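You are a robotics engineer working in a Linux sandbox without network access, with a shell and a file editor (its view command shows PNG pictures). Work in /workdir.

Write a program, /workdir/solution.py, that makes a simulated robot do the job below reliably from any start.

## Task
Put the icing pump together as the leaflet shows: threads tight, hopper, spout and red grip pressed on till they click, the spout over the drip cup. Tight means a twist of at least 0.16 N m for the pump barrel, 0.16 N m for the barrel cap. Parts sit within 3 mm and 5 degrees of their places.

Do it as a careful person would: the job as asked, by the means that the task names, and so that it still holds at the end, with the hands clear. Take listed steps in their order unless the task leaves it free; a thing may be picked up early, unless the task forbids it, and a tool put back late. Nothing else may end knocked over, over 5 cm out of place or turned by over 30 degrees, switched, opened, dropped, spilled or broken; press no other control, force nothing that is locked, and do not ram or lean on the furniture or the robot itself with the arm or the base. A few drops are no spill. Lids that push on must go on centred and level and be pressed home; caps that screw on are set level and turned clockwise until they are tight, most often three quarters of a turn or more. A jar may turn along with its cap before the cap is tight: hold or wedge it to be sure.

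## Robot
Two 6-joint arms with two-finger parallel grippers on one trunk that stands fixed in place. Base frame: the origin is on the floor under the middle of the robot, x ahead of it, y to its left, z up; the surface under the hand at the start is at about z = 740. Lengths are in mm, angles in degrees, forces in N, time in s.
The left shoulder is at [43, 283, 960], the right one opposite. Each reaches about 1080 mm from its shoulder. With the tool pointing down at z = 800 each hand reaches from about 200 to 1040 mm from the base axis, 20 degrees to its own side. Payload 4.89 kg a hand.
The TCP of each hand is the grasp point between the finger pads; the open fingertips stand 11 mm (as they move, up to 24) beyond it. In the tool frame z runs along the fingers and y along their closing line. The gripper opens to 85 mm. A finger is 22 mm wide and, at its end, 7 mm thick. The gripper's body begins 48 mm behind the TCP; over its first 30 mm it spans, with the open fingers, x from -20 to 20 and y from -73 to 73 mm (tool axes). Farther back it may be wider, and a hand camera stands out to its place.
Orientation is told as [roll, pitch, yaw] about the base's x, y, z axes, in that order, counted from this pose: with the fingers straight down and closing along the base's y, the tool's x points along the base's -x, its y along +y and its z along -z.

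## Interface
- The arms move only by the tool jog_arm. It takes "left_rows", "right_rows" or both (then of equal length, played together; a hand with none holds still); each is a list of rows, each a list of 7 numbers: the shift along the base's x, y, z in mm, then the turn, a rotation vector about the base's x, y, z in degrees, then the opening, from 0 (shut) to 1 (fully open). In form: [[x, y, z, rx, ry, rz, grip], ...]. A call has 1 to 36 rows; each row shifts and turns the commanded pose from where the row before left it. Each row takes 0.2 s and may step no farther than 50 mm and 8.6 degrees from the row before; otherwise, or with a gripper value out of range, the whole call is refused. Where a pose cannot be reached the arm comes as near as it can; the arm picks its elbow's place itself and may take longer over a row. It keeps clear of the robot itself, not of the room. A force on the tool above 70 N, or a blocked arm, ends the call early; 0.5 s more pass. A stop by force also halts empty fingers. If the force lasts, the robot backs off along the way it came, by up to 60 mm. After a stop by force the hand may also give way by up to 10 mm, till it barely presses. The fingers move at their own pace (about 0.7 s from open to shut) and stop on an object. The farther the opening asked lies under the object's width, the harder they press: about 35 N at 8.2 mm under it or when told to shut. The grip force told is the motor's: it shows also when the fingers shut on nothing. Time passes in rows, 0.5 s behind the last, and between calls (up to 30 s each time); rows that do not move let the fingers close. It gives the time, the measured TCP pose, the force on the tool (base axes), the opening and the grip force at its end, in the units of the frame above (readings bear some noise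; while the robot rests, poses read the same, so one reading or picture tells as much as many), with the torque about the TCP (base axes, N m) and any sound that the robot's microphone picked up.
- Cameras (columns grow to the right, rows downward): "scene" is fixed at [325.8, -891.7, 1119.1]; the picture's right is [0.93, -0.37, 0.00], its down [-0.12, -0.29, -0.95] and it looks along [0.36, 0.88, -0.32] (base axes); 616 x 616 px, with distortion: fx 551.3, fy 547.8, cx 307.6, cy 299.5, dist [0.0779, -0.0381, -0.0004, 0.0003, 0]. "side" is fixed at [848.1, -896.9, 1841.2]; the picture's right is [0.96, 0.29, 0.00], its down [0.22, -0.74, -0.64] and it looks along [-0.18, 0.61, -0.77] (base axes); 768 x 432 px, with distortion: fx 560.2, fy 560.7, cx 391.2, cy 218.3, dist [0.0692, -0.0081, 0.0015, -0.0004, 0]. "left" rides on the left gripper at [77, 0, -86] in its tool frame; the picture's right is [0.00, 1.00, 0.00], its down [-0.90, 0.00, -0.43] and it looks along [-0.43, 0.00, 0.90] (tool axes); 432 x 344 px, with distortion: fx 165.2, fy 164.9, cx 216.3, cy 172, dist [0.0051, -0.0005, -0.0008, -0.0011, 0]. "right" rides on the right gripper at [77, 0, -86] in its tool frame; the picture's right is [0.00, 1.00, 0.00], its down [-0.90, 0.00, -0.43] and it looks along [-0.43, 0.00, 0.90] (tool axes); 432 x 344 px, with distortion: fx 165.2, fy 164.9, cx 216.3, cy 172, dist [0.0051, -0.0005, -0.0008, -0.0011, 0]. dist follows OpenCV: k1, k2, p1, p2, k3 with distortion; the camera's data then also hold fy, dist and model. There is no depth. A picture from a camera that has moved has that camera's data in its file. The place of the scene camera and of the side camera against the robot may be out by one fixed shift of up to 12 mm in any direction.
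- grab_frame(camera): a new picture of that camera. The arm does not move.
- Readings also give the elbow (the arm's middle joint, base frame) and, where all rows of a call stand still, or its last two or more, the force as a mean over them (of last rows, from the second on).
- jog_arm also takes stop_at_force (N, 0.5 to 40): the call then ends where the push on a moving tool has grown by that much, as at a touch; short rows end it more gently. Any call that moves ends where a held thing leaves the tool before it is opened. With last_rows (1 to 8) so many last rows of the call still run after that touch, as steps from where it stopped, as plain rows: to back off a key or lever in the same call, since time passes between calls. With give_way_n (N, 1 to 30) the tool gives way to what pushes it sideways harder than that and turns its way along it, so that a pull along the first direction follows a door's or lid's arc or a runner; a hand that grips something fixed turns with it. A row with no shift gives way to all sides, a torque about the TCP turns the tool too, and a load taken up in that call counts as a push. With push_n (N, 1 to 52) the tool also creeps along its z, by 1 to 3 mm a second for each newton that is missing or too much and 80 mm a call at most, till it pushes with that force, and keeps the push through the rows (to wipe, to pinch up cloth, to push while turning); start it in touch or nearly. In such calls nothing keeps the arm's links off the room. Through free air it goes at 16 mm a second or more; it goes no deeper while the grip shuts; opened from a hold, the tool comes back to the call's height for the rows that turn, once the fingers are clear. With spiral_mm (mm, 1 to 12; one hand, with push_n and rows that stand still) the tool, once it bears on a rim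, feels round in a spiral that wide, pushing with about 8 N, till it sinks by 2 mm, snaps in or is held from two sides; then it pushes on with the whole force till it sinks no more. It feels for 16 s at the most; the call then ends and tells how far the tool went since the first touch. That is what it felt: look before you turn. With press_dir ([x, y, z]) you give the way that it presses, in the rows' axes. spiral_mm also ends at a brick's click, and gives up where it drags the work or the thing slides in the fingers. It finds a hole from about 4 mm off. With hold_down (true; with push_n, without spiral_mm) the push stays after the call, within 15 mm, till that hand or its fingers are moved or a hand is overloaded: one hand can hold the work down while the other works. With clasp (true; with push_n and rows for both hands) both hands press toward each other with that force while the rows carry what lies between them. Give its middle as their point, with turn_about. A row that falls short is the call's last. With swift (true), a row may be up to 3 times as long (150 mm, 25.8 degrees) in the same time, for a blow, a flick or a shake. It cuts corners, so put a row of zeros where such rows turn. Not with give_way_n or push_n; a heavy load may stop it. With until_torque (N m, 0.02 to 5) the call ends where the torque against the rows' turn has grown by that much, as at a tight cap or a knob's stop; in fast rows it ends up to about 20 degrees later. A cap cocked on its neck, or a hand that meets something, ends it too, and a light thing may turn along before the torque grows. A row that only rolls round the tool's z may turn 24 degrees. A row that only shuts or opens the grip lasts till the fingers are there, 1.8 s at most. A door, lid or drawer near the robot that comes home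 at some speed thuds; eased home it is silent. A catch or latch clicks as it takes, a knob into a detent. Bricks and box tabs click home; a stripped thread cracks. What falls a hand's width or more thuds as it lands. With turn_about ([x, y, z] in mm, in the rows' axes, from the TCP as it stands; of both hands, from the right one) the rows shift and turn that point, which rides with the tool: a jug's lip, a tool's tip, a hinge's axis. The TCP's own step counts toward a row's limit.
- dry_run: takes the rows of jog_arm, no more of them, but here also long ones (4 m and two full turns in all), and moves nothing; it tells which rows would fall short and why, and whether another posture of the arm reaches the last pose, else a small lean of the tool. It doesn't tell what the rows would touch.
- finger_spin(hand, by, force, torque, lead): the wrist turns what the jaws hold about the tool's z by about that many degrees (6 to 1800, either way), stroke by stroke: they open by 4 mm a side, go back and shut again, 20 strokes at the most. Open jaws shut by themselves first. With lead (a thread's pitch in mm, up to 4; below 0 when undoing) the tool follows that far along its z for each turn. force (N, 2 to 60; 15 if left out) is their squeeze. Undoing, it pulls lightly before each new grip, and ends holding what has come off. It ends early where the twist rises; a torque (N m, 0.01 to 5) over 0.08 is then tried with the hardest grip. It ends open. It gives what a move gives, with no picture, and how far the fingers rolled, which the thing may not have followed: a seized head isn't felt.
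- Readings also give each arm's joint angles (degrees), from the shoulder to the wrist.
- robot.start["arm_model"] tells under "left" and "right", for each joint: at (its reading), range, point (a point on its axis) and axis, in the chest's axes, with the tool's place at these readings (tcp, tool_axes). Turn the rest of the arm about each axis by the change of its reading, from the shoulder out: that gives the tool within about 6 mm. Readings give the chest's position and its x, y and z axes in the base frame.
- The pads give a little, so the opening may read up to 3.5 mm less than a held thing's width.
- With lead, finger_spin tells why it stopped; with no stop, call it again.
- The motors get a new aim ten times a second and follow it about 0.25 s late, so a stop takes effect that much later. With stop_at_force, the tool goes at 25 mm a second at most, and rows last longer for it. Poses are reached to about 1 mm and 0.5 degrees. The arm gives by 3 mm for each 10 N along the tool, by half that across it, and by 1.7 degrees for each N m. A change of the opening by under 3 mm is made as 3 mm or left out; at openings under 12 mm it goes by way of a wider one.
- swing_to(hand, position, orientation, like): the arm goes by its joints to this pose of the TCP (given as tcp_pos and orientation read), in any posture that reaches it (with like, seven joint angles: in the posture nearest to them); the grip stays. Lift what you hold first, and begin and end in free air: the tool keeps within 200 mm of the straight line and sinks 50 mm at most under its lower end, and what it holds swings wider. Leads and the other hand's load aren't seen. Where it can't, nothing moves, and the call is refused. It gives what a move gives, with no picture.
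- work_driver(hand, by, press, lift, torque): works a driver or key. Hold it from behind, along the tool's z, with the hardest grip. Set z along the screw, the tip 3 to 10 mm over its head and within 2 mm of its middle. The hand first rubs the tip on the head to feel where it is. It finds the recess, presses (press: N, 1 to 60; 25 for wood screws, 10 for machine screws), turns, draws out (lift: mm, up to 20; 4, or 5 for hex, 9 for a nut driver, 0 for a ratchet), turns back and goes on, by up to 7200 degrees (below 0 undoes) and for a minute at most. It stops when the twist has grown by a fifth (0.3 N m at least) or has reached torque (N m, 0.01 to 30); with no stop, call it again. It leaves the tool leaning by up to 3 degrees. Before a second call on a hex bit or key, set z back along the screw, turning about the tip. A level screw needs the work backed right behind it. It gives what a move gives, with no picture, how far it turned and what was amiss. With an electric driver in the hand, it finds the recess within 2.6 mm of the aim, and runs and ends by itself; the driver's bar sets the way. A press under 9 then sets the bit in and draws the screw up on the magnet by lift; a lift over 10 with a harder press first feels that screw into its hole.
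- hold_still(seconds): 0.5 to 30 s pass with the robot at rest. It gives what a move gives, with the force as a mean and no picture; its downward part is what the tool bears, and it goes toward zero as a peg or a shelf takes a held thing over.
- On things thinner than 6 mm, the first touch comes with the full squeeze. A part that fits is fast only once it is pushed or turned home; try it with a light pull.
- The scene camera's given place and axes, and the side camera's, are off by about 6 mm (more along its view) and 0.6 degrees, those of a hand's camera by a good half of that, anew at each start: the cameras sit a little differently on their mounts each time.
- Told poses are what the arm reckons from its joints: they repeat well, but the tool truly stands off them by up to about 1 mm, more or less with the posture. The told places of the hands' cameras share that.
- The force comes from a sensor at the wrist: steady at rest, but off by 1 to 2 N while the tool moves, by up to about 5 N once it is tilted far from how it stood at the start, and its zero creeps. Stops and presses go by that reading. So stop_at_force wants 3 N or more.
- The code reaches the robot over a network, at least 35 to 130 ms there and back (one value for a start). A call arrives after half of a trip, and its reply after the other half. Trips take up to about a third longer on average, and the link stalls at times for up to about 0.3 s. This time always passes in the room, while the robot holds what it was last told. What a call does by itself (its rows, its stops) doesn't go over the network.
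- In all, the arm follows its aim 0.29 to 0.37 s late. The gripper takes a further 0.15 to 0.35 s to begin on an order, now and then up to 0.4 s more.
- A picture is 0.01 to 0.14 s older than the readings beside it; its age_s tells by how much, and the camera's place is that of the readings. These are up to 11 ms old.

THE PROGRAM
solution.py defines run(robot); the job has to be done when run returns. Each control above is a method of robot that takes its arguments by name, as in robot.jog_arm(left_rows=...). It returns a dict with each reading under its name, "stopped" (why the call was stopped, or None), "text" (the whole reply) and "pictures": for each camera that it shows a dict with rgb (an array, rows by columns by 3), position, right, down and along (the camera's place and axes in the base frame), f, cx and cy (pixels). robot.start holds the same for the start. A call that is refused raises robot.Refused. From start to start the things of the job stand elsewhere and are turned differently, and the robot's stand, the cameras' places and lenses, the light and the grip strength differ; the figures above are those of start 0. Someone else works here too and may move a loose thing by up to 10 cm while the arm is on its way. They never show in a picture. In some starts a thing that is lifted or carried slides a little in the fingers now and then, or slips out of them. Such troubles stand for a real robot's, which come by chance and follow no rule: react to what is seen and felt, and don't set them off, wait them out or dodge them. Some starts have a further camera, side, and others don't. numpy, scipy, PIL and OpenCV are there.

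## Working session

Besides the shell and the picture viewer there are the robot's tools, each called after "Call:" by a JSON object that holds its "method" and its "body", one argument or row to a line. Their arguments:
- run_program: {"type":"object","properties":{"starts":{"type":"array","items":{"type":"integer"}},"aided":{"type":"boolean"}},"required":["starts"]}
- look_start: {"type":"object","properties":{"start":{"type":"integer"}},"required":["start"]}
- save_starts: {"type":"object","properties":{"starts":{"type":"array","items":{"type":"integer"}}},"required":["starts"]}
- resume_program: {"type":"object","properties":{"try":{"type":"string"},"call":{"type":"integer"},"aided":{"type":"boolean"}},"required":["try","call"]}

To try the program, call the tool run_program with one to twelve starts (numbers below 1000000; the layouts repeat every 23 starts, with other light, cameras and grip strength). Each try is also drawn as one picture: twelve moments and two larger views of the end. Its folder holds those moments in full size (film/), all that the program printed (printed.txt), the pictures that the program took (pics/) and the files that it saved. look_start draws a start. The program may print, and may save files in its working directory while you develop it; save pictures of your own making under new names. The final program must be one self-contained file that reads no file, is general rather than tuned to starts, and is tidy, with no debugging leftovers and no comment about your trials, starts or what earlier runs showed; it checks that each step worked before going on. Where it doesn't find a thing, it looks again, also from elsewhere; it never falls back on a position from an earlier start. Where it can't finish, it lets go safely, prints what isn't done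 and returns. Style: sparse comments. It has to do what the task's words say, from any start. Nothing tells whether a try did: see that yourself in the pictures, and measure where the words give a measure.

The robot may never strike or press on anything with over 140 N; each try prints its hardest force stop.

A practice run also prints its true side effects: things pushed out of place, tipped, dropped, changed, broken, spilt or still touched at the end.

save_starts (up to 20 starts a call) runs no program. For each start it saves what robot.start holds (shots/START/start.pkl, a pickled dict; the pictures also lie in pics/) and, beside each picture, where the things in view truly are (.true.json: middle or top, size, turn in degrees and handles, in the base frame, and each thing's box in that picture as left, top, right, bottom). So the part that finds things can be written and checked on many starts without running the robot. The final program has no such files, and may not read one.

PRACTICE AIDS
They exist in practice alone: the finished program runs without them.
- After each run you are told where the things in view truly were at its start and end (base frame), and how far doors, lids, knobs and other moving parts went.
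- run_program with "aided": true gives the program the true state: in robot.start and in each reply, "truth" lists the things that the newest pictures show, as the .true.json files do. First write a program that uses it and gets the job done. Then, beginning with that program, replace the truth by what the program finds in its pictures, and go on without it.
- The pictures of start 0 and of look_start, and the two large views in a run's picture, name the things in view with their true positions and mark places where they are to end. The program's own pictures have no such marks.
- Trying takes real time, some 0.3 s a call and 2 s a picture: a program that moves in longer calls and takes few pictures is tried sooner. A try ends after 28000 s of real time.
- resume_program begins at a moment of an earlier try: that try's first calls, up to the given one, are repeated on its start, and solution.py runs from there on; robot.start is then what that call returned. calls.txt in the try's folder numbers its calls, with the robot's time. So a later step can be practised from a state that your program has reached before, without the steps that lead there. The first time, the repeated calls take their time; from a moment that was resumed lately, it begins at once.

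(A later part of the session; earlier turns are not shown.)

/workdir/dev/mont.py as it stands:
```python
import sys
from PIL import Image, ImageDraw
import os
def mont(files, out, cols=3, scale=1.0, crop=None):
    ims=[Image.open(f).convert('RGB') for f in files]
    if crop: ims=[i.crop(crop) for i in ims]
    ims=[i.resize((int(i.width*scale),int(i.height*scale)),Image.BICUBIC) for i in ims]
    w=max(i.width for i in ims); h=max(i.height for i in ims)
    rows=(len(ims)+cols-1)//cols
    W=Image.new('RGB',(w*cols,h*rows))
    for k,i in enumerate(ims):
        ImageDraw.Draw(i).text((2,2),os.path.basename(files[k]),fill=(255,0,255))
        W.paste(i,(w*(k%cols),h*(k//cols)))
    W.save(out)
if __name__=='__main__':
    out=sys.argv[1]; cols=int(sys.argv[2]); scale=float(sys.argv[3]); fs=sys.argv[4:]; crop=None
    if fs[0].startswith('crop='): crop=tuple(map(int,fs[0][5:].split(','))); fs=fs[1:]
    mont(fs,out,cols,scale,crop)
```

```bash
cd /workdir; python3 -c "
import json,glob,pickle
for s in (17,40,63,86,109,22,45,68,91,114,0,23,46,69):
    st=pickle.load(open(f'shots/{s}/start.pkl','rb')); p=st['pictures']['scene']
    print(s,s%23,p['position'],p['along'],p['f'])
"
cat > dev/m1_geom.py <<'EOF'
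"""Assembles the icing pump in the leaflet's order, finding every part with the hand cameras."""
import cv2
import numpy as np
from scipy import ndimage
from scipy.spatial.transform import Rotation

# ---------------------------------------------------------------- geometry (mm, degrees)

X, Y, Z = np.eye(3)
DOWN = np.diag([-1.0, 1.0, -1.0])


def turn(vec):
    return Rotation.from_rotvec(vec, degrees=True).as_matrix()


def turn_of(rot):
    return Rotation.from_matrix(rot).as_rotvec(degrees=True)


def norm(v):
    return np.linalg.norm(v, axis=-1)


def unit(v):
    v = np.asarray(v, float)
    return v / np.maximum(norm(v), 1e-9)[..., None]


def dot(a, b):
    return (a * b).sum(-1)


def angle(a, b):
    return np.degrees(np.arccos(np.clip(dot(unit(a), unit(b)), -1, 1)))


def heading(v):
    return np.degrees(np.arctan2(v[1], v[0]))


def wrap(deg):
    return (deg + 180) % 360 - 180


def pose(pos=(0, 0, 0), rot=np.eye(3)):
    T = np.eye(4)
    T[:3, :3], T[:3, 3] = rot, pos
    return T


def inverse(T):
    return pose(-T[:3, 3] @ T[:3, :3], T[:3, :3].T)


def apply(T, pts):
    return np.asarray(pts, float) @ T[:3, :3].T + T[:3, 3]


def shifted(T, by):
    return pose(T[:3, 3] + by, T[:3, :3])


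def spin(deg):
    return pose(rot=turn(Z * deg))


def tilt_of(T):
    return angle(T[:3, 2], Z)


def swing(a, b):
    """The shortest rotation that takes direction a to direction b."""
    axis = np.cross(a, b)
    if norm(axis) < 1e-9:
        axis = np.cross(a, X if abs(a[0]) < 0.9 else Y)
    return turn(unit(axis) * angle(a, b))


class Chain:
    """Kinematics of one arm, in the posture (elbow up, wrist unflipped) that it starts in."""

    def __init__(self, model, chest):
        live = [i for i, a in enumerate(model["axis"]) if norm(np.array(a)) > 0.5]
        self.live = live
        self.at = np.array(model["at"])[live]
        self.low, self.high = np.array(model["range"])[live].T
        self.points = np.array(model["point"])[live] + chest
        self.axes = unit(np.array(model["axis"])[live])
        self.tool = pose(np.array(model["tcp"]) + chest, Rotation.from_matrix(np.array(model["tool_axes"]).T).as_matrix())
        p, n = self.points, self.axes[1]
        self.reach = dot(self.tool[:3, 3] - p[4], self.tool[:3, 2])
        wrist = self.tool[:3, 3] - self.reach * self.tool[:3, 2]
        self.offset = dot(wrist - p[0], n)
        self.links = [v - dot(v, n) * n for v in (p[2] - p[1], p[3] - p[2], wrist - p[3])]
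        self.flip = np.sign(dot(np.cross(n, self.tool[:3, 2]), self.links[2]))

    def forward(self, q):
        """The tool's pose and the points along the arm."""
        T, joints = np.eye(4), []
        for p, a, d in zip(self.points, self.axes, q - self.at):
            joints.append(apply(T, p))
            R = turn(a * d)
            T = T @ pose(p - R @ p, R)
        return T @ self.tool, np.array(joints)

    def solve(self, T):
        """Joint angles for a stack of tool poses, and how far each is from any limit (below 0: out of reach)."""
        T = np.asarray(T).reshape(-1, 4, 4)
        z = T[:, :3, 2]
        rel = T[:, :3, 3] - self.reach * z - self.points[0]
        az = np.arctan2(rel[:, 1], rel[:, 0]) - np.arcsin(np.clip(self.offset / norm(rel[:, :2]), -1, 1))
        ahead = np.stack([np.cos(az), np.sin(az), 0 * az], 1)
        n = np.cross(Z, ahead)
        m = self.flip * unit(np.cross(n, z))
        upper, fore, short = (norm(v) for v in self.links)
        span = rel - self.offset * n - short * m
        dist = norm(span)
        lift = np.arccos(np.clip((upper ** 2 + dist ** 2 - fore ** 2) / (2 * upper * dist), -1, 1))[:, None]
        u = upper * (np.cos(lift) * unit(span) + np.sin(lift) * np.cross(unit(span), n))
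        wanted = (n, u, span - u, m, z, T[:, :3, 0])
        rest = (self.axes[1], *self.links, self.tool[:3, 2], self.tool[:3, 0])
        R, q = np.tile(np.eye(3), (len(T), 1, 1)), []
        for axis, a, b in zip(self.axes, rest, wanted):
            k, a = R @ axis, R @ a
            d = np.degrees(np.arctan2(dot(np.cross(a, b), k), dot(a, b) - dot(a, k) * dot(b, k)))
            R = turn(k * d[:, None]) @ R
            q.append(d)
        middle = (self.low + self.high) / 2
        q = middle + wrap(self.at + np.array(q).T - middle)
        slack = np.minimum(q - self.low, self.high - q).min(1)
        slack = np.minimum(slack, (upper + fore - dist) / 2 - 5)
        return q, np.minimum(slack, 90 - abs(abs(q[:, 4]) - 90) - 15)
EOF
cat > tmp/t.py <<'EOF'
exec(open('/workdir/dev/m1_geom.py').read())
import pickle
st=pickle.load(open('/workdir/shots/0/start.pkl','rb'))
for h in ('left','right'):
    c=Chain(st['arm_model'][h],np.array(st['chest position']))
    print(c.solve(c.tool),c.at,c.reach,c.offset,[norm(l) for l in c.links])
    rng=np.random.default_rng(0)
    for k in range(3):
        q=c.at+rng.uniform(-40,40,6); T,_=c.forward(q); print(q.round(1),c.solve(T)[0].round(1),c.solve(T)[1])
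    sg=1 if h=='left' else -1
    for y in (-200,-100,0,200,400,600): print(h,y,[int(c.solve(pose([x,sg*y,780],DOWN))[1][0]) for x in range(300,1051,50)])
EOF
python3 tmp/t.py
```

```text
17 17 [ 267.5  860.5 1210.7] [ 0.3865 -0.8256 -0.4111] 677.1
40 17 [ 389.3 -865.  1094.4] [ 0.3201  0.9015 -0.2911] 577.2
63 17 [ 387.7 -823.5 1246.2] [ 0.2874  0.8124 -0.5074] 585.2
86 17 [ -15.4 1037.5 1439.5] [ 0.4946 -0.7348 -0.4641] 839.7
109 17 [  23.6 1111.4 1320.6] [ 0.473  -0.7991 -0.3712] 839.7
22 22 [  68.9  767.3 1167. ] [ 0.5875 -0.7284 -0.3526] 555.4
45 22 [ 119.5 -722.8 1310.9] [ 0.5415  0.6798 -0.4946] 565.4
68 22 [  199.  -1195.4  1227.8] [ 0.3542  0.8877 -0.2941] 832.0
91 22 [  58.1  730.8 1243.7] [ 0.5837 -0.6836 -0.4381] 550.4
114 22 [ 143.7 -748.8 1289.5] [ 0.5231  0.7075 -0.4752] 567.2
0 0 [ 325.8 -891.7 1119.1] [ 0.3552  0.8796 -0.3163] 551.3
23 0 [ -99.8 1045.8 1225. ] [ 0.5515 -0.777  -0.3035] 779.0
46 0 [ 123.3  753.5 1235.8] [ 0.5131 -0.7289 -0.4533] 537.7
69 0 [ -79.  1079.  1141.9] [ 0.5428 -0.8114 -0.2168] 787.8
(array([[  6.9       ,   7.37645172,  93.88405372, 101.26050922,
         89.97      ,   6.94      ]]), array([70.11594628])) [  6.9    7.38  93.88 101.26  89.97   6.94] 242.0861931078879 -134.01213950252975 [np.float64(425.02957308876495), np.float64(391.9445861550648), np.float64(100.0227149185706)]
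[ 17.9 -11.   57.2  62.6 115.   40. ] [[ 17.9 -11.   57.2  62.6 115.   40. ]] [44.68024262]
[ 15.4  25.7  97.4 136.1 115.2 -32.8] [[ 15.4  25.7  97.4 136.1 115.2 -32.8]] [49.76133832]
[ 35.5 -29.9 112.3  75.3 119.   10.3] [[ 35.5 -29.9 112.3  75.3 119.   10.3]] [45.97580622]
left -200 [69, 71, 68, 66, 62, 59, 46, 29, 11, -6, -25, -45, -65, -85, -106, -127]
left -100 [52, 56, 61, 66, 71, 68, 64, 59, 45, 25, 5, -15, -36, -58, -80, -102]
left 0 [37, 42, 47, 52, 58, 65, 71, 67, 62, 53, 32, 10, -12, -35, -57, -80]
left 200 [12, 18, 25, 31, 38, 46, 54, 62, 71, 67, 61, 47, 23, -1, -25, -50]
left 400 [0, 7, 15, 22, 30, 38, 47, 55, 64, 70, 65, 59, 37, 12, -12, -38]
left 600 [8, 15, 22, 29, 36, 43, 51, 60, 69, 68, 62, 52, 27, 3, -21, -46]
(array([[ -9.55      ,   6.4003564 ,  99.40960428, 105.87998134,
         90.14      ,  -9.60000005]]), array([64.59039572])) [ -9.55   6.4   99.41 105.88  90.14  -9.6 ] 242.0114501096159 133.9916978793866 [np.float64(424.95175168103935), np.float64(391.9465467585878), np.float64(100.05277015631106)]
[  1.4 -12.   62.7  67.2 115.2  23.4] [[  1.4 -12.   62.7  67.2 115.2  23.4]] [49.79818313]
[ -1.   24.8 102.9 140.7 115.4 -49.4] [[ -1.   24.8 102.9 140.7 115.4 -49.4]] [49.59143473]
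[ 19.  -30.9 117.8  79.9 119.2  -6.3] [[ 19.  -30.9 117.8  79.9 119.2  -6.3]] [45.80568699]
right -200 [69, 71, 68, 66, 62, 59, 46, 29, 11, -6, -25, -45, -65, -85, -106, -127]
right -100 [52, 56, 61, 66, 71, 68, 64, 59, 45, 25, 5, -15, -36, -58, -80, -102]
right 0 [37, 42, 47, 52, 58, 65, 71, 67, 62, 53, 32, 9, -12, -35, -57, -80]
right 200 [12, 18, 25, 31, 38, 46, 54, 62, 71, 67, 61, 47, 23, -1, -25, -50]
right 400 [0, 7, 15, 22, 30, 38, 47, 55, 64, 70, 65, 59, 37, 12, -12, -38]
right 600 [8, 15, 21, 29, 36, 43, 51, 60, 69, 68, 62, 52, 27, 3, -21, -46]
```

```bash
cd /workdir; cat > dev/motion0.py <<'EOF'

import pickle
class Hand:
    def __init__(self, rig, side):
        self.rig, self.side = rig, side
        self.chain = Chain(rig.now["arm_model"][side], np.array(rig.now["chest position"]))
        self.aim, self.opening = self.pose, 1.0
    def read(self, key): return self.rig.now[f"{self.side}_{key}"]
    @property
    def pose(self):
        return pose(self.read("tcp_pos"), Rotation.from_euler("xyz", self.read("orientation"), degrees=True).as_matrix() @ DOWN)
    @property
    def joints(self): return np.array(self.read("joint angles"))[self.chain.live]
    def play(self, path, still=1, **opts):
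        rows, prev = [], self.aim
        for T in path:
            rows.append([*(T[:3, 3] - prev[:3, 3]), *turn_of(T[:3, :3] @ prev[:3, :3].T), self.opening]); prev = T
        rows += [[0] * 6 + [self.opening]] * still
        for i in range(0, len(rows), 36):
            r = self.rig.now = self.rig.robot.jog_arm(**{self.side + "_rows": [[float(v) for v in r] for r in rows[i:i + 36]]}, **opts)
            if r['stopped']: print('   STOPPED', r['stopped']); break
        off = self.pose[:3,3]-prev[:3,3]
        self.aim = self.pose if (r['stopped'] or opts.get('push_n') or norm(off)>1.5) else shifted(prev, 0.4*off)
        return r
    def line(self, A, B, step=40, ang=7.5):
        (qa, qb), _ = self.chain.solve([A, B])
        n = int(max(1, np.ceil(norm(B[:3, 3] - A[:3, 3]) / step)))
        while True:
            path = [pose(A[:3, 3] + (B[:3, 3] - A[:3, 3]) * t, self.chain.forward(qa + (qb - qa) * t)[0][:3, :3]) for t in np.arange(1, n + 1) / n]
            if max(norm(turn_of(a[:3, :3] @ b[:3, :3].T)) for a, b in zip([A] + path, path)) <= ang: return path
            n += 1 + n // 8
    def go(self, *goals, step=40, still=1, **opts):
        path, A = [], self.aim
        for B in goals:
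            if self.chain.solve(B)[1][0] < 0: print('   UNREACHABLE', B[:3,3], self.chain.solve(B))
            path += self.line(A, B, step); A = B
        return self.play(path, still, **opts)
    def over(self, B, z=960, **k):
        A = self.aim
        return self.go(shifted(A, Z * max(0, z - A[2, 3])), shifted(B, Z * max(0, z - B[2, 3])), B, **k)
    def grip(self, w):
        self.opening = float(np.clip(w / 85, 0, 1)); self.play([], 1)
        return self.read('width')
    def pic(self, cam=None):
        cam = cam or self.side
        return self.rig.robot.grab_frame(camera=cam)['pictures'][cam]
class Rig:
    def __init__(self, robot):
        self.robot, self.now = robot, robot.start
        self.left, self.right = Hand(self, 'left'), Hand(self, 'right')
def top(p, yaw=0): return pose(p, turn(Z * yaw) @ DOWN)
def tip(w): return 11 + 57.15 * (np.sqrt(1 - ((w / 2 - 5.9) / 57.15) ** 2) - 0.767)
EOF
cat dev/m1_geom.py dev/motion0.py > solution.py; cat >> solution.py <<'EOF'
def run(robot):
    g = Rig(robot)
    T = {t['name']: t for t in robot.start['truth']}
    cam = robot.start['pictures']['scene']
    h = g.left if cam['position'][1] > 0 else g.right
    o = g.right if h is g.left else g.left
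    sg = 1 if h is g.left else -1
    o.go(top([450, -sg*550, 1050]))
    # name, width, depth of the fingertips under the top
    L = [('inlet valve',12,12),('outlet valve',10,12),('gasket ring',52,6),('drip cup',49,12),('hopper lid',16,12),('hopper',3,14)] if h is g.left else \
        [('pump barrel',40,16),('piston',8,20),('plunger grip',36,12),('barrel cap',50,12),('stroke collar',24,8),('spout',36,40)]
    log=[]
    for n, w, dep in L:
        t = T.get(n)
        if not t or t['tilt'] > 3: continue
        if abs(T['pump barrel']['tilt'])<3 and h is g.right and n!='pump barrel': continue
        p = np.array(t['centre']); yaw = 0
        if n == 'hopper': p[1] -= 42.5
        if n == 'spout':
            p += turn(Z*t['yaw']) @ np.array([0, 32.5, 0]); yaw = t['yaw']-90
        p[2] = t['foot_top_z'][1] - dep + tip(w)
        G = top(p, yaw)
        h.opening = min(1,(w+20)/85)
        h.over(shifted(G, Z*45)); h.pic(); h.go(G, step=10, stop_at_force=8)
        print(n, 'width', h.grip(max(0,w-10)), h.read('grip_force'), h.pose[:3,3])
        G = h.pose
        h.go(shifted(G, Z*100)); h.pic()
        hgt = t['size'][2]
        mid = tip(w) - dep + hgt/2
        for a in (0, 50):
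            Rc = np.array([cam['along'], cam['right'], cam['down']]).T
            Rc = Rotation.from_matrix(Rc).as_matrix()
            R = Rc @ turn(Y * -a)
            if n in ('spout',) and a==0: R = R @ turn(Z*90)
            P = cam['position'] + cam['along'] * (150 + hgt*0.5) - R[:,2]*mid
            if n=='hopper': P = P - R[:,1]*42
            S = pose(P, R)
            if h.chain.solve(S)[1][0] < 0: S = S @ spin(180)
            print('  show', a, h.chain.solve(S))
            if h.chain.solve(S)[1][0] < 0: continue
            if a == 0: h.go(shifted(G, Z*220), shifted(S, cam['along']*80))
            h.go(S, still=2); log.append((n, a, h.pic('scene'), h.pose, G, t))
        h.go(shifted(h.aim, cam['along']*80), shifted(G, Z*220), shifted(G, Z*20)); h.go(G, step=5, stop_at_force=6)
        h.grip(w+20); h.go(shifted(G, Z*130))
    B = T['pump base']; c = np.array(B['centre'])
    base=[]
    h.opening=1
    for yaw, pitch, dist in [(0,0,260),(90,0,260),(-90,0,260),(160,0,260),(-160,0,260),(0,30,200),(50,30,200),(-50,30,200),(100,25,200),(-100,25,200)]:
        R = turn(Z*yaw) @ turn(Y*-pitch) @ DOWN
        d = R @ unit([-0.15,0,1]); S = pose(c - d*dist - R@[77,0,-86], R)
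        if h.chain.solve(S)[1][0] < 0 or S[0,3]>790: continue
        h.over(S, still=2); base.append(h.pic())
    pickle.dump((log,base,B), open('log.pkl','wb'))
EOF
```

```text
(no output)
```

Call:
{"method": "run_program", "body": {
  "starts": [17,40,45],
  "aided": true
}}

```text
start 17: the program ran to its end; ended at 270 s after 116 calls; force stops 0; side effects: none; picture: runs/009_start17/film.png
truly, at the start (base frame, mm): pump base middle [602.0, 25.0, 777.0], turned 46.0 degrees; inlet valve middle [569.0, 444.0, 769.0], turned 175.0 degrees; outlet valve middle [619.0, 223.0, 769.0], turned -142.0 degrees; gasket ring middle [641.0, 366.0, 754.0], turned 99.0 degrees; hopper lid middle [490.0, 363.0, 755.0], turned 178.0 degrees; drip cup middle [686.0, 218.0, 765.0], turned 169.0 degrees; piston middle [672.0, -284.0, 800.0], turned -166.0 degrees; stroke collar middle [518.0, -331.0, 751.0], turned 85.0 degrees; hopper middle [720.0, 458.0, 794.0], turned 96.0 degrees; pump barrel middle [765.0, -212.0, 787.0], turned -88.0 degrees; barrel cap middle [513.0, -189.0, 753.0], turned -54.0 degrees; plunger grip middle [554.0, -420.0, 765.0], turned -10.0 degrees; spout middle [819.0, -307.0, 757.0], turned -149.0 degrees; barrel board middle [677.0, -291.0, 756.0], turned -88.0 degrees; hopper board middle [677.0, 336.0, 751.0], turned -92.0 degrees; pump leaflet middle [935.0, 30.0, 873.0], turned -90.0 degrees
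truly, at the end (base frame, mm): pump base middle [602.0, 25.0, 777.0], turned 46.0 degrees; inlet valve middle [379.0, 668.0, 759.0], turned -131.0 degrees; outlet valve middle [619.0, 223.0, 769.0], turned -142.0 degrees; gasket ring middle [575.0, 299.0, 754.0], turned 98.0 degrees; hopper lid middle [490.0, 364.0, 755.0], turned 178.0 degrees; drip cup middle [690.0, 211.0, 765.0], turned 175.0 degrees; piston middle [672.0, -284.0, 800.0], turned -166.0 degrees; stroke collar middle [518.0, -331.0, 751.0], turned 85.0 degrees; hopper middle [629.0, 278.0, 787.0], turned -5.0 degrees; pump barrel middle [765.0, -212.0, 787.0], turned -88.0 degrees; barrel cap middle [513.0, -189.0, 753.0], turned -54.0 degrees; plunger grip middle [554.0, -420.0, 765.0], turned -10.0 degrees; spout middle [819.0, -307.0, 757.0], turned -149.0 degrees; pump leaflet middle [935.0, 30.0, 873.0], turned -90.0 degrees; hopper board middle [678.0, 336.0, 751.0], turned -92.0 degrees; barrel board middle [677.0, -291.0, 756.0], turned -88.0 degrees
inlet valve width 12.8 37.1 [569.1 443.4 800.5]
  show 0 (array([[-52.69530085, -18.82239951, 107.70066212, 100.675586  ,
        111.36593069,  60.16209456]]), array([53.63406931]))
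  show 50 (array([[-29.40314205, -10.09603342, 128.91286854, 133.7709382 ,
        163.70872938,  74.44794459]]), array([1.29127062]))
   STOPPED stopped in row 12 (left hand): the held thing left the tool; the commanded pose is now the measured one
outlet valve width 12.1 37.8 [618.8 223.  799.9]
  show 0 (array([[-52.69571517, -18.82235836, 107.70160773, 100.67673138,
        111.36584594,  60.16165908]]), array([53.63415406]))
  show 50 (array([[-29.40419521, -10.09544429, 128.91370194, 133.77584158,
        163.70845748,  74.44431808]]), array([1.29154252]))
gasket ring width 42.5 0.0 [641.2 365.8 774. ]
  show 0 (array([[-55.27630661, -18.38810979, 108.40665124, 102.78858636,
        110.81643588,  57.45916625]]), array([54.18356412]))
  show 50 (array([[-33.32049368,  -8.44882005, 130.4516362 , 148.95033677,
        162.29943485,  61.91184507]]), array([2.70056515]))
   STOPPED stopped in row 13 (left hand): the force on the tool changed by as much as was asked; the commanded pose now lies on the row's line, as far along as the tool got
drip cup width 48.4 37.7 [686.1 218.  789.2]
  show 0 (array([[-53.63598845, -18.68693035, 108.40892825, 101.8774693 ,
        111.17062548,  59.17465897]]), array([53.82937452]))
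  show 50 (array([[-31.04774137,  -9.33324705, 129.8339884 , 140.73489879,
        163.21088431,  68.94029904]]), array([1.78911569]))
hopper lid width 19.6 37.9 [490.1 362.9 782.2]
  show 0 (array([[-53.45594149, -18.712556  , 107.99921241, 101.37389556,
        111.20845128,  59.36345039]]), array([53.79154872]))
  show 50 (array([[-30.58320377,  -9.62656319, 129.52053645, 138.66988561,
        163.36604913,  70.46286007]]), array([1.63395087]))
hopper width 4.9 35.0 [719.9 415.9 848.1]
  show 0 (array([[-45.56068457, -13.04484527, 101.3901395 ,  97.30219867,
        112.65382427,  67.73207775]]), array([52.34617573]))
  show 50 (array([[-22.78181562,  -4.76514008, 118.57041685, 105.66652802,
        164.11160502,  98.4555846 ]]), array([0.88839498]))
   STOPPED stopped in row 23 (left hand): the held thing left the tool; the commanded pose is now the measured one

start 40: the program ran to its end; ended at 93 s after 38 calls; force stops 0; side effects: none; picture: runs/009_start40/film.png
truly, at the start (base frame, mm): pump base middle [602.0, 25.0, 777.0], turned 46.0 degrees; inlet valve middle [569.0, 444.0, 769.0], turned 175.0 degrees; outlet valve middle [619.0, 223.0, 769.0], turned -142.0 degrees; gasket ring middle [641.0, 366.0, 754.0], turned 99.0 degrees; hopper lid middle [490.0, 363.0, 755.0], turned 178.0 degrees; drip cup middle [686.0, 218.0, 765.0], turned 169.0 degrees; piston middle [672.0, -284.0, 800.0], turned -166.0 degrees; stroke collar middle [518.0, -331.0, 751.0], turned 85.0 degrees; hopper middle [720.0, 458.0, 794.0], turned 96.0 degrees; pump barrel middle [765.0, -212.0, 787.0], turned -88.0 degrees; barrel cap middle [513.0, -189.0, 753.0], turned -54.0 degrees; plunger grip middle [554.0, -420.0, 765.0], turned -10.0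 degrees; spout middle [819.0, -307.0, 757.0], turned -149.0 degrees; hopper board middle [677.0, 336.0, 751.0], turned -92.0 degrees; barrel board middle [677.0, -291.0, 756.0], turned -88.0 degrees; pump leaflet middle [935.0, 30.0, 873.0], turned -90.0 degrees
truly, at the end (base frame, mm): pump base middle [602.0, 25.0, 777.0], turned 46.0 degrees; inlet valve middle [569.0, 444.0, 769.0], turned 175.0 degrees; outlet valve middle [619.0, 223.0, 769.0], turned -142.0 degrees; gasket ring middle [641.0, 366.0, 754.0], turned 99.0 degrees; hopper lid middle [490.0, 363.0, 755.0], turned 178.0 degrees; drip cup middle [686.0, 218.0, 765.0], turned 169.0 degrees; piston middle [672.0, -284.0, 800.0], turned -166.0 degrees; stroke collar middle [518.0, -331.0, 751.0], turned 85.0 degrees; hopper middle [720.0, 458.0, 794.0], turned 96.0 degrees; pump barrel middle [764.0, -212.0, 787.0], turned -88.0 degrees; barrel cap middle [513.0, -189.0, 753.0], turned -54.0 degrees; plunger grip middle [554.0, -420.0, 765.0], turned -10.0 degrees; spout middle [819.0, -307.0, 757.0], turned -149.0 degrees; pump leaflet middle [935.0, 30.0, 873.0], turned -90.0 degrees; hopper board middle [677.0, 336.0, 751.0], turned -92.0 degrees; barrel board middle [677.0, -291.0, 756.0], turned -88.0 degrees
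pump barrel width 40.0 35.8 [ 764.8 -211.7  832. ]
  show 0 (array([[-42.19149156,  -5.52816885, 107.48321553, 108.63125849,
        105.57928958,  66.44809435]]), array([56.51678447]))
  show 50 (array([[-19.61991107,   5.7640183 , 120.38011635, 126.30022211,
        156.91853287,  89.82868453]]), array([8.08146713]))

start 45: the program ran to its end; ended at 242 s after 103 calls; force stops 0; side effects: none; picture: runs/009_start45/film.png
truly, at the start (base frame, mm): pump base middle [553.0, 25.0, 777.0], turned -155.0 degrees; inlet valve middle [860.0, 308.0, 750.0], turned 141.0 degrees; outlet valve middle [700.0, 306.0, 769.0], turned 170.0 degrees; gasket ring middle [630.0, 299.0, 754.0], turned 176.0 degrees; hopper lid middle [491.0, 385.0, 760.0], turned -3.0 degrees; drip cup middle [708.0, 251.0, 765.0], turned 170.0 degrees; piston middle [600.0, -276.0, 800.0], turned 57.0 degrees; stroke collar middle [514.0, -320.0, 747.0], turned 30.0 degrees; hopper middle [739.0, 431.0, 794.0], turned 111.0 degrees; pump barrel middle [827.0, -234.0, 767.0], turned -58.0 degrees; barrel cap middle [668.0, -438.0, 748.0], turned 71.0 degrees; plunger grip middle [577.0, -396.0, 765.0], turned -19.0 degrees; spout middle [813.0, -345.0, 789.0], turned 46.0 degrees; hopper board middle [669.0, 327.0, 751.0], turned -87.0 degrees; barrel board middle [675.0, -280.0, 756.0], turned -90.0 degrees; pump leaflet middle [935.0, 30.0, 873.0], turned -90.0 degrees
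truly, at the end (base frame, mm): pump base middle [553.0, 25.0, 777.0], turned -155.0 degrees; inlet valve middle [860.0, 308.0, 750.0], turned 141.0 degrees; outlet valve middle [700.0, 306.0, 769.0], turned 170.0 degrees; gasket ring middle [630.0, 299.0, 754.0], turned 176.0 degrees; hopper lid middle [491.0, 385.0, 760.0], turned -3.0 degrees; drip cup middle [708.0, 251.0, 765.0], turned 170.0 degrees; piston middle [600.0, -280.0, 800.0], turned 58.0 degrees; stroke collar middle [514.0, -320.0, 747.0], turned 29.0 degrees; hopper middle [739.0, 431.0, 794.0], turned 111.0 degrees; pump barrel middle [826.0, -235.0, 767.0], turned -86.0 degrees; barrel cap middle [667.0, -437.0, 748.0], turned 72.0 degrees; plunger grip middle [578.0, -400.0, 765.0], turned -18.0 degrees; spout middle [813.0, -347.0, 789.0], turned 44.0 degrees; hopper board middle [669.0, 327.0, 751.0], turned -87.0 degrees; barrel board middle [675.0, -283.0, 756.0], turned -89.0 degrees; pump leaflet middle [935.0, 30.0, 873.0], turned -90.0 degrees
piston width 7.9 35.4 [ 599.7 -276.3  854. ]
  show 0 (array([[-41.87585257, -33.38347399, 100.6708578 ,  69.18374472,
        119.59518147,  86.16612141]]), array([45.40481853]))
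  show 50 (array([[-12.28019972, -13.82851667, 106.01766066,  24.628099  ,
        151.90884789, 159.98321164]]), array([13.09115211]))
plunger grip width 36.0 31.2 [ 576.9 -395.7  791.3]
  show 0 (array([[-53.4335758 , -36.78888018, 104.6925624 ,  76.22553008,
        118.56131349,  72.98796924]]), array([46.43868651]))
  show 50 (array([[-22.46549304, -22.65013405, 111.37018106,  32.13655109,
        160.9546493 , 148.0501409 ]]), array([4.0453507]))
barrel cap width 48.7 35.0 [ 668.7 -437.8  770.6]
  show 0 (array([[-56.24716005, -37.56632076, 106.01301166,  78.26705366,
        118.11771373,  69.83128821]]), array([46.88228627]))
  show 50 (array([[-25.44371453, -25.3504849 , 113.43079194,  36.95602251,
        163.36260154, 142.31667449]]), array([1.63739846]))
stroke collar width 23.3 29.2 [ 514.  -320.1  769.4]
  show 0 (array([[-55.69114338, -37.16718693, 104.9235967 ,  77.28337524,
        118.21112303,  70.45298846]]), array([46.78887697]))
  show 50 (array([[-24.43018357, -24.40415274, 112.36947815,  34.81175932,
        162.56225851, 144.43908817]]), array([2.43774149]))
spout width 36.0 33.5 [ 790.4 -322.   812.2]
  show 0 (array([[-48.25746526, -36.34721182, 106.16284697,  75.30241247,
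        119.1839369 , 168.85627342]]), array([6.14372658]))
  show 50 (array([[-19.1060288 , -19.72572015, 110.84304203,  29.88873743,
        158.07521173, 153.00701681]]), array([6.92478827]))
```

```bash
cd /workdir; python3 dev/mont.py tmp/a.png 4 1.1 crop=100,90,520,510 $(ls runs/009_start{40,45}/pics/*scene.png | grep -v 000_);  python3 dev/mont.py tmp/b.png 4 1.1 crop=100,90,520,510 $(ls runs/009_start17/pics/*scene.png | grep -v 000_)
```

```text
(no output)
```

View /workdir/tmp/a.png

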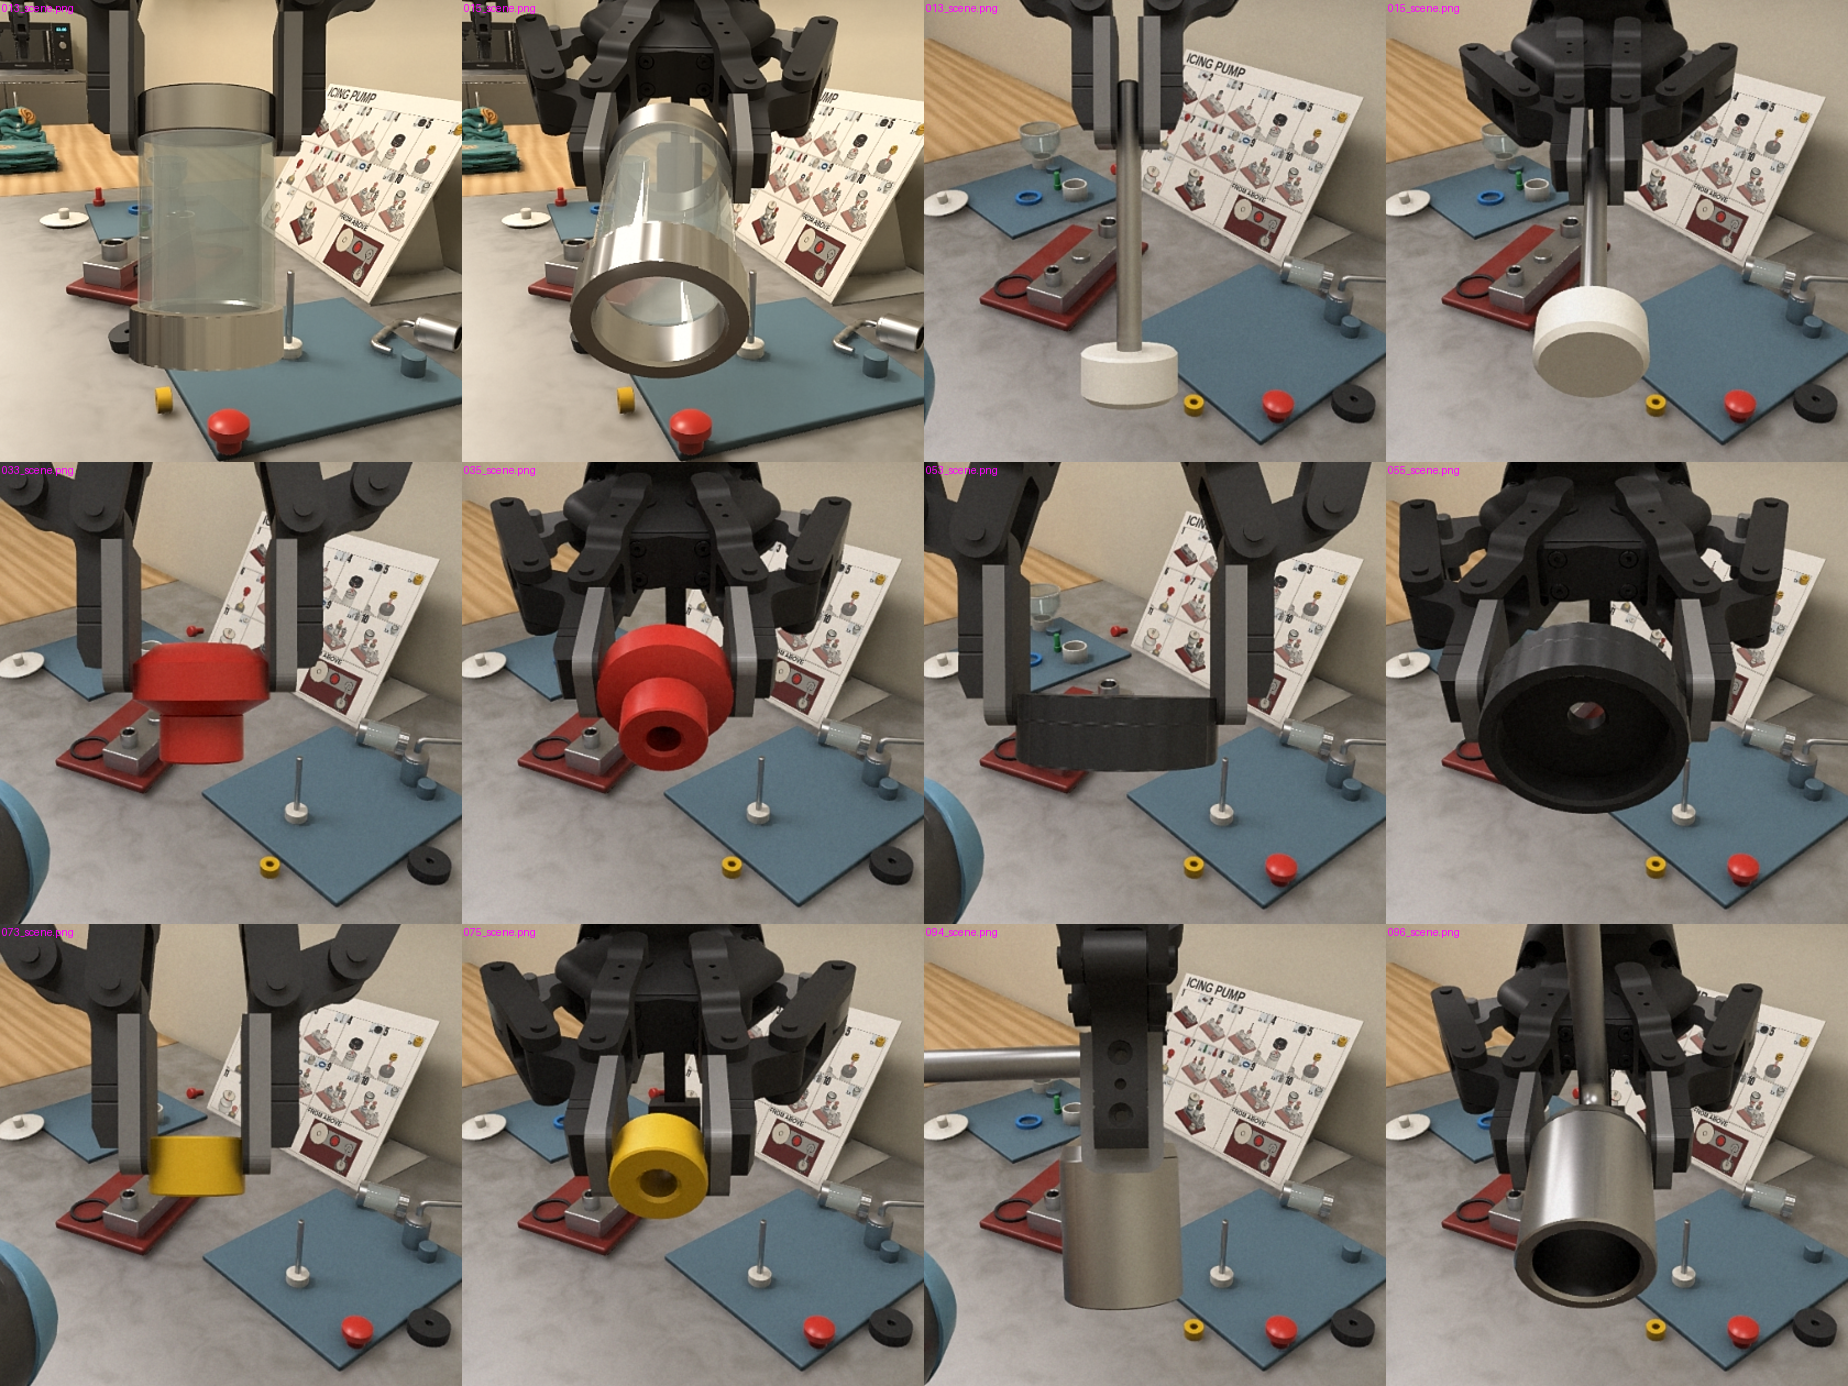

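View /workdir/tmp/b.png

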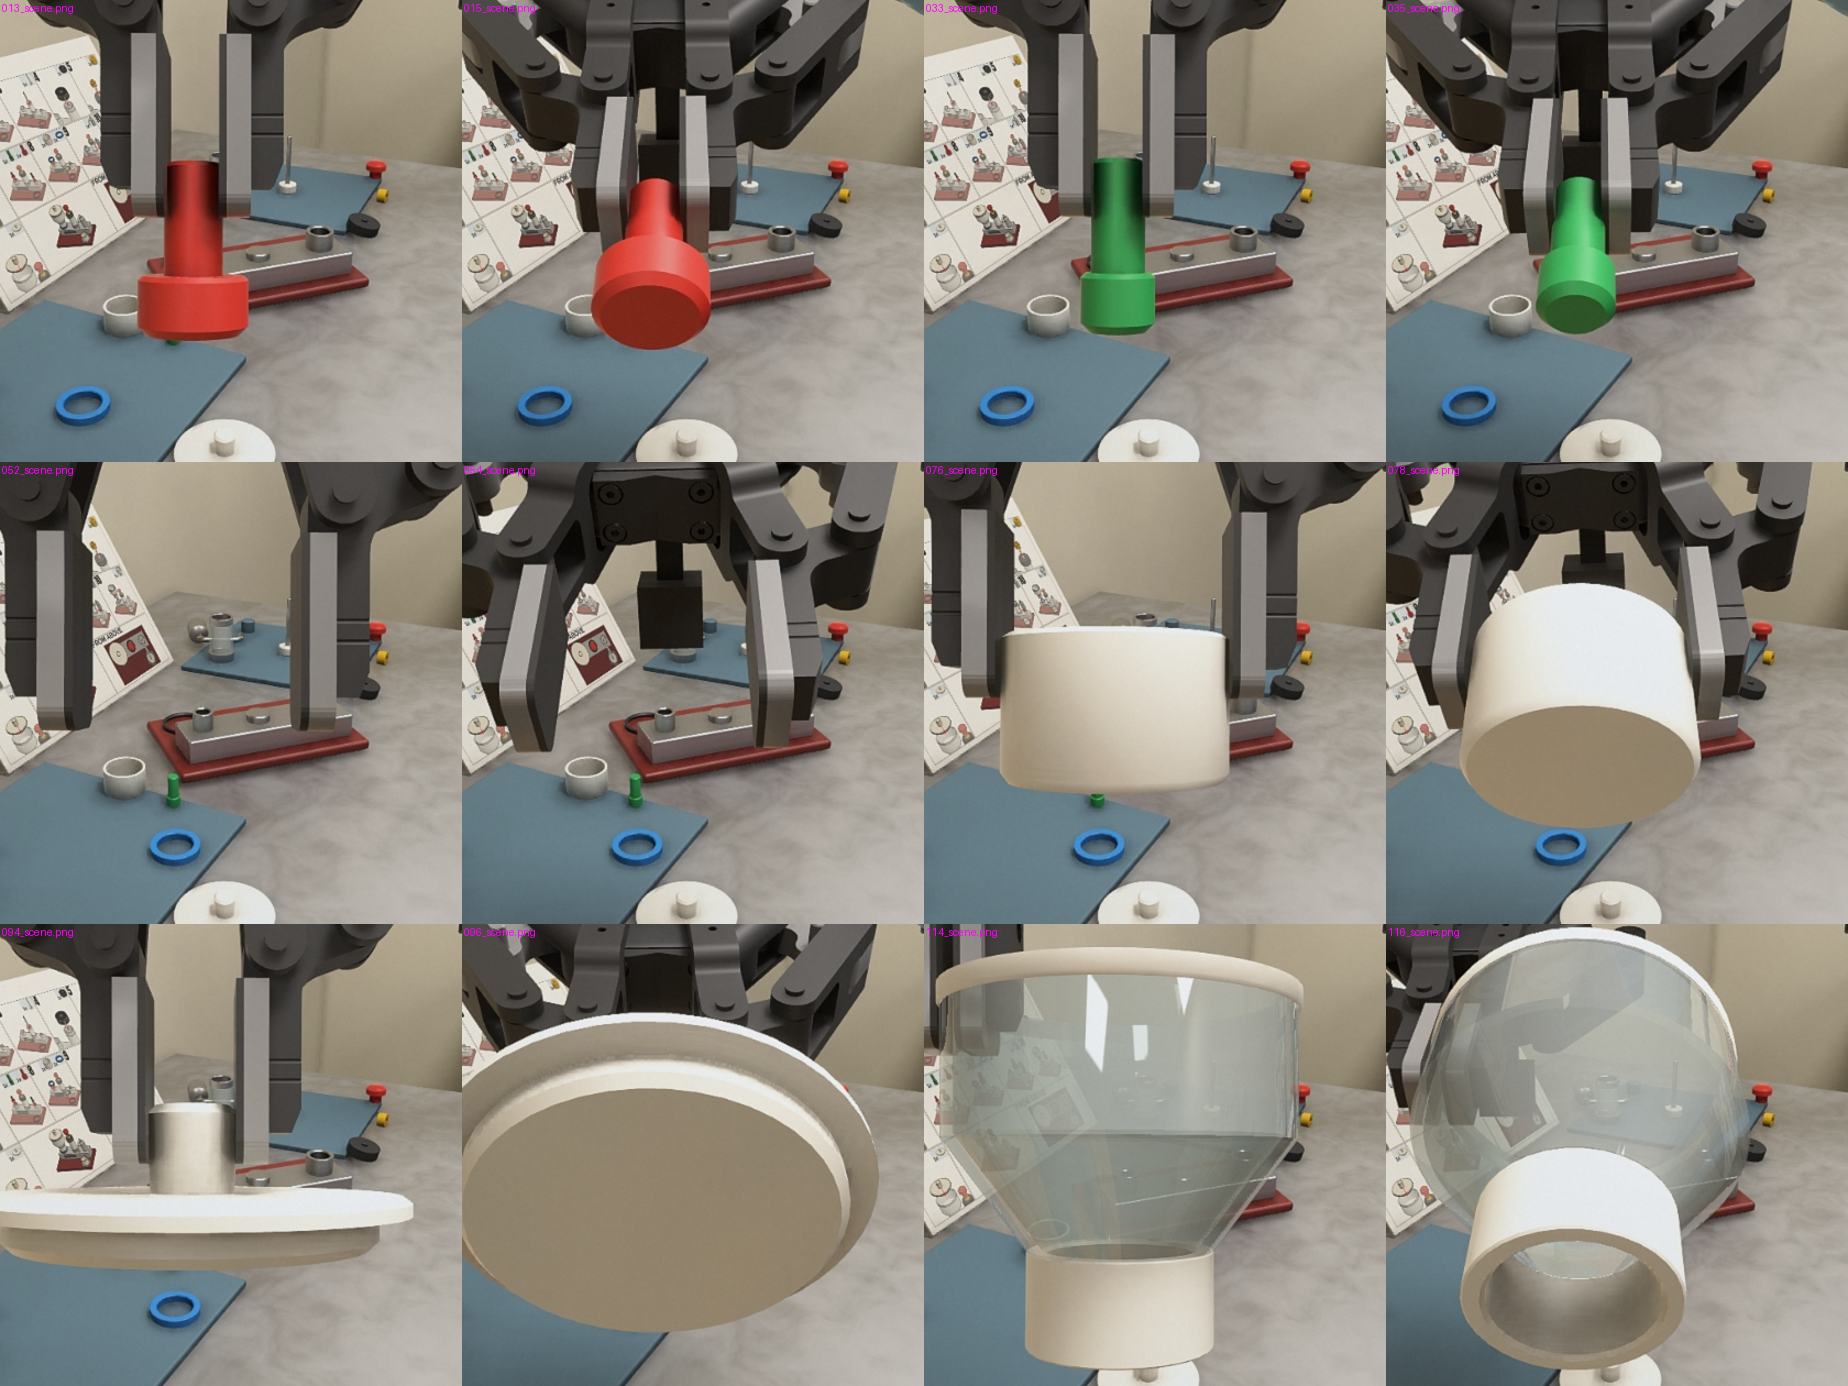

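```bash
cd /workdir
cat > dev/m2_vision.py <<'EOF'


# ---------------------------------------------------------------- shapes and their outlines

class Shape:
    """A rigid thing made of turned pieces and boxes, which knows its edges as seen from any place."""

    CELL = 0.25

    def __init__(self):
        self.rings, self.walls, self.lines, self.turned, self.boxes, self.hull = [], [], [], [], [], []

    def lathe(self, profile, place=np.eye(4), soft=(), clear=False):
        """Adds the solid whose section is the (r, z) profile; points listed in soft make no edge."""
        p = np.array(profile, float)
        self.rings += [(place, r, z) for i, (r, z) in enumerate(p) if r > 0 and i not in soft]
        self.walls += [(place, *a, *b) for a, b in zip(p, p[1:]) if b[1] > a[1] and a[0] + b[0] > 0]
        self.hull += [(place, r, z) for r, z in p if r > 0]
        if not clear:
            low = p[:, 1].min()
            mask = np.zeros((np.ptp(p[:, 1]) / self.CELL + 12).astype(int) * np.array([1, 0]) + [0, int(p[:, 0].max() / self.CELL) + 12], np.uint8)
            cv2.fillPoly(mask, [np.int32(((p - [0, low]) / self.CELL + [0, 4]) * 16)], 1, shift=4)
            self.turned.append((inverse(place), low, cv2.erode(mask, np.ones((3, 3), np.uint8)) > 0))
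        return self

    def rod(self, a, b, r):
        a, b = np.array(a, float), np.array(b, float)
        return self.lathe([(0, 0), (r, 0), (r, norm(b - a)), (0, norm(b - a))], pose(a, swing(Z, unit(b - a))), soft=(1, 2))

    def box(self, low, high, trim=0.0):
        low, high = np.array(low, float), np.array(high, float)
        self.boxes.append((low + 0.3, high - 0.3))
        for z in (low[2], high[2]):
            self.lines += [([low[0] + trim, y, z], [high[0] - trim, y, z]) for y in (low[1], high[1])]
            self.lines += [([x, low[1] + trim, z], [x, high[1] - trim, z]) for x in (low[0], high[0])]
        return self

    def holds(self, pts):
        inside = np.zeros(pts.shape[:-1], bool)
        for back, low, mask in self.turned:
            p = apply(back, pts)
            row = np.clip((p[..., 2] - low) / self.CELL + 4.5, 0, mask.shape[0] - 1).astype(int)
            col = np.minimum(np.hypot(p[..., 0], p[..., 1]) / self.CELL + 0.5, mask.shape[1] - 1).astype(int)
            inside |= mask[row, col]
        for low, high in self.boxes:
            inside |= ((pts > low) & (pts < high)).all(-1)
        return inside

    def hides(self, pts, eye):
        steps = np.cumsum(np.linspace(0.7, 4.0, 45))
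        return self.holds(pts[:, None] + unit(eye - pts)[:, None] * steps[:, None]).any(1)

    def outline(self, eye, gap):
        """Points on the edges seen from eye, about gap apart, and the edges' directions there."""
        pts, ways, lines = [], [], list(self.lines)
        for place, r, z in self.rings:
            t = np.linspace(0, 2 * np.pi, max(8, int(2 * np.pi * r / gap)), endpoint=False)
            pts.append(apply(place, np.c_[r * np.cos(t), r * np.sin(t), z + 0 * t]))
            ways.append(np.c_[-np.sin(t), np.cos(t), 0 * t] @ place[:3, :3].T)
        for place, r0, z0, r1, z1 in self.walls:
            e = apply(inverse(place), eye)
            c = (r0 + (r1 - r0) / (z1 - z0) * (e[2] - z0)) / max(np.hypot(e[0], e[1]), 1e-6)
            if abs(c) < 1:
                for t in np.arctan2(e[1], e[0]) + np.arccos(c) * np.array([1, -1]):
                    lines.append(apply(place, [[r * np.cos(t), r * np.sin(t), z] for r, z in ((r0, z0), (r1, z1))]))
        for a, b in np.array(lines).reshape(-1, 2, 3):
            n = int(round(norm(b - a) / gap))
            pts.append(a + np.outer((np.arange(n) + 0.5) / max(n, 1), b - a))
            ways.append(np.tile(unit(b - a), (n, 1)))
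        pts, ways = np.vstack(pts), np.vstack(ways)
        seen = ~self.hides(pts, eye)
        return pts[seen], ways[seen]
EOF
cat > dev/fitdims.py <<'EOF'
import pickle, json, sys
exec(open('/workdir/dev/m1_geom.py').read()); exec(open('/workdir/dev/m2_vision.py').read())
from scipy.optimize import least_squares
def campose(p): return pose(p['position'], Rotation.from_matrix(np.array([p['right'],p['down'],p['along']]).T).as_matrix())
def proj(p, C, P):
    d=apply(inverse(C),P); x=d[...,0]/d[...,2]; y=d[...,1]/d[...,2]
    k1,k2,p1,p2,k3=p['dist']; r2=x*x+y*y; f=1+k1*r2+k2*r2*r2
    return np.stack([p['cx']+p['f']*(x*f+2*p1*x*y+p2*(r2+2*x*x)),p['cy']+p['fy']*(y*f+p1*(r2+2*y*y)+2*p2*x*y)],-1)
def draw(p,C,shape,T,scale,gap=0.6,box=None):
    pts,_=shape.outline(apply(inverse(T),C[:3,3]),gap); uv=proj(p,C,apply(T,pts))
    im=cv2.resize(p['rgb'],None,fx=scale,fy=scale,interpolation=cv2.INTER_CUBIC)
    for u,v in (uv+0.5)*scale-0.5:
        if 0<=u<im.shape[1]-1 and 0<=v<im.shape[0]-1: im[int(round(v)),int(round(u))]=(255,0,255)
    if box:
        c=((uv.min(0)+uv.max(0))/2*scale).astype(int); im=np.pad(im,((box,box),(box,box),(0,0)))[c[1]+box//2:c[1]+box+box//2,c[0]+box//2:c[0]+box+box//2]
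    return im
def save(ims,cols,f):
    from PIL import Image
    h=max(i.shape[0] for i in ims); w=max(i.shape[1] for i in ims); W=np.zeros((h*((len(ims)+cols-1)//cols),w*cols,3),np.uint8)
    for k,i in enumerate(ims): W[h*(k//cols):h*(k//cols)+i.shape[0],w*(k%cols):w*(k%cols)+i.shape[1]]=i
    Image.fromarray(W).save(f)
def edges(p,C,shape,T,R,gap):
    pts,w=shape.outline(apply(inverse(T),C[:3,3]),gap); P=apply(T,pts); uv=proj(p,C,P); t=unit(proj(p,C,apply(T,pts+w*0.1))-uv); n=t[:,::-1]*[1,-1]
    if 'im' not in p: p['im']=cv2.GaussianBlur(np.sqrt(p['rgb'].astype(np.float32)/255),(0,0),0.6)
    H,W=p['im'].shape[:2]; ok=(uv[:,0]>R+2)&(uv[:,0]<W-R-2)&(uv[:,1]>R+2)&(uv[:,1]<(H-R-2 if W>500 else 195))
    pts,w,uv,t,n=pts[ok],w[ok],uv[ok],t[ok],n[ok]
    if not len(pts): return pts,uv,n,np.zeros(0)
    s=np.arange(-R-1,R+1.01,0.5); prof=0
    for k in (-1,0,1):
        g=(uv[:,None]+n[:,None]*s[:,None]+k*t[:,None]).astype(np.float32); prof=prof+cv2.remap(p['im'],g[...,0],g[...,1],cv2.INTER_CUBIC)/3
    d=norm(prof[:,2:]-prof[:,:-2]); s=s[1:-1]
    pk=(d[:,1:-1]>=d[:,2:])&(d[:,1:-1]>d[:,:-2]); sc=pk*np.minimum(d[:,1:-1],0.08)*np.exp(-0.5*(s[1:-1]/(0.5*R))**2); i=sc.argmax(1)+1; r=np.arange(len(i))
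    a,b,c=d[r,i-1],d[r,i],d[r,i+1]; o=s[i]+0.25*(a-c)/np.minimum(a-2*b+c,-1e-6)
    wt=np.clip((b-0.008)/0.04,0,1)*(sc.max(1)>0)
    return pts,uv+n*np.clip(o,-R,R)[:,None],n,wt
def move(T,x): return T@pose(x[:3],turn(x[3:6]))
EOF
cat > tmp/t.py <<'EOF'
exec(open('/workdir/dev/fitdims.py').read())
log,base,B=pickle.load(open('/workdir/runs/009_start40/log.pkl','rb'))
T=pose([*B['centre'][:2],740],turn(Z*B['yaw'])); print(len(base))
ims=[]
for z in (14,50):
  for p in (base[0],base[2]):
    xs,ys=np.meshgrid(np.arange(-150,150,1/3),np.arange(100,-100,-1/3)); uv=proj(p,campose(p),apply(T,np.stack([xs,ys,z+0*xs],-1))).astype(np.float32)
    im=cv2.remap(p['rgb'],uv[...,0],uv[...,1],cv2.INTER_CUBIC); im[::60,::3]=(0,255,0); im[::3,30::60]=(0,255,0); ims.append(im)
save(ims,2,'/workdir/tmp/a.png')
EOF
python3 tmp/t.py
```

```text
10
```

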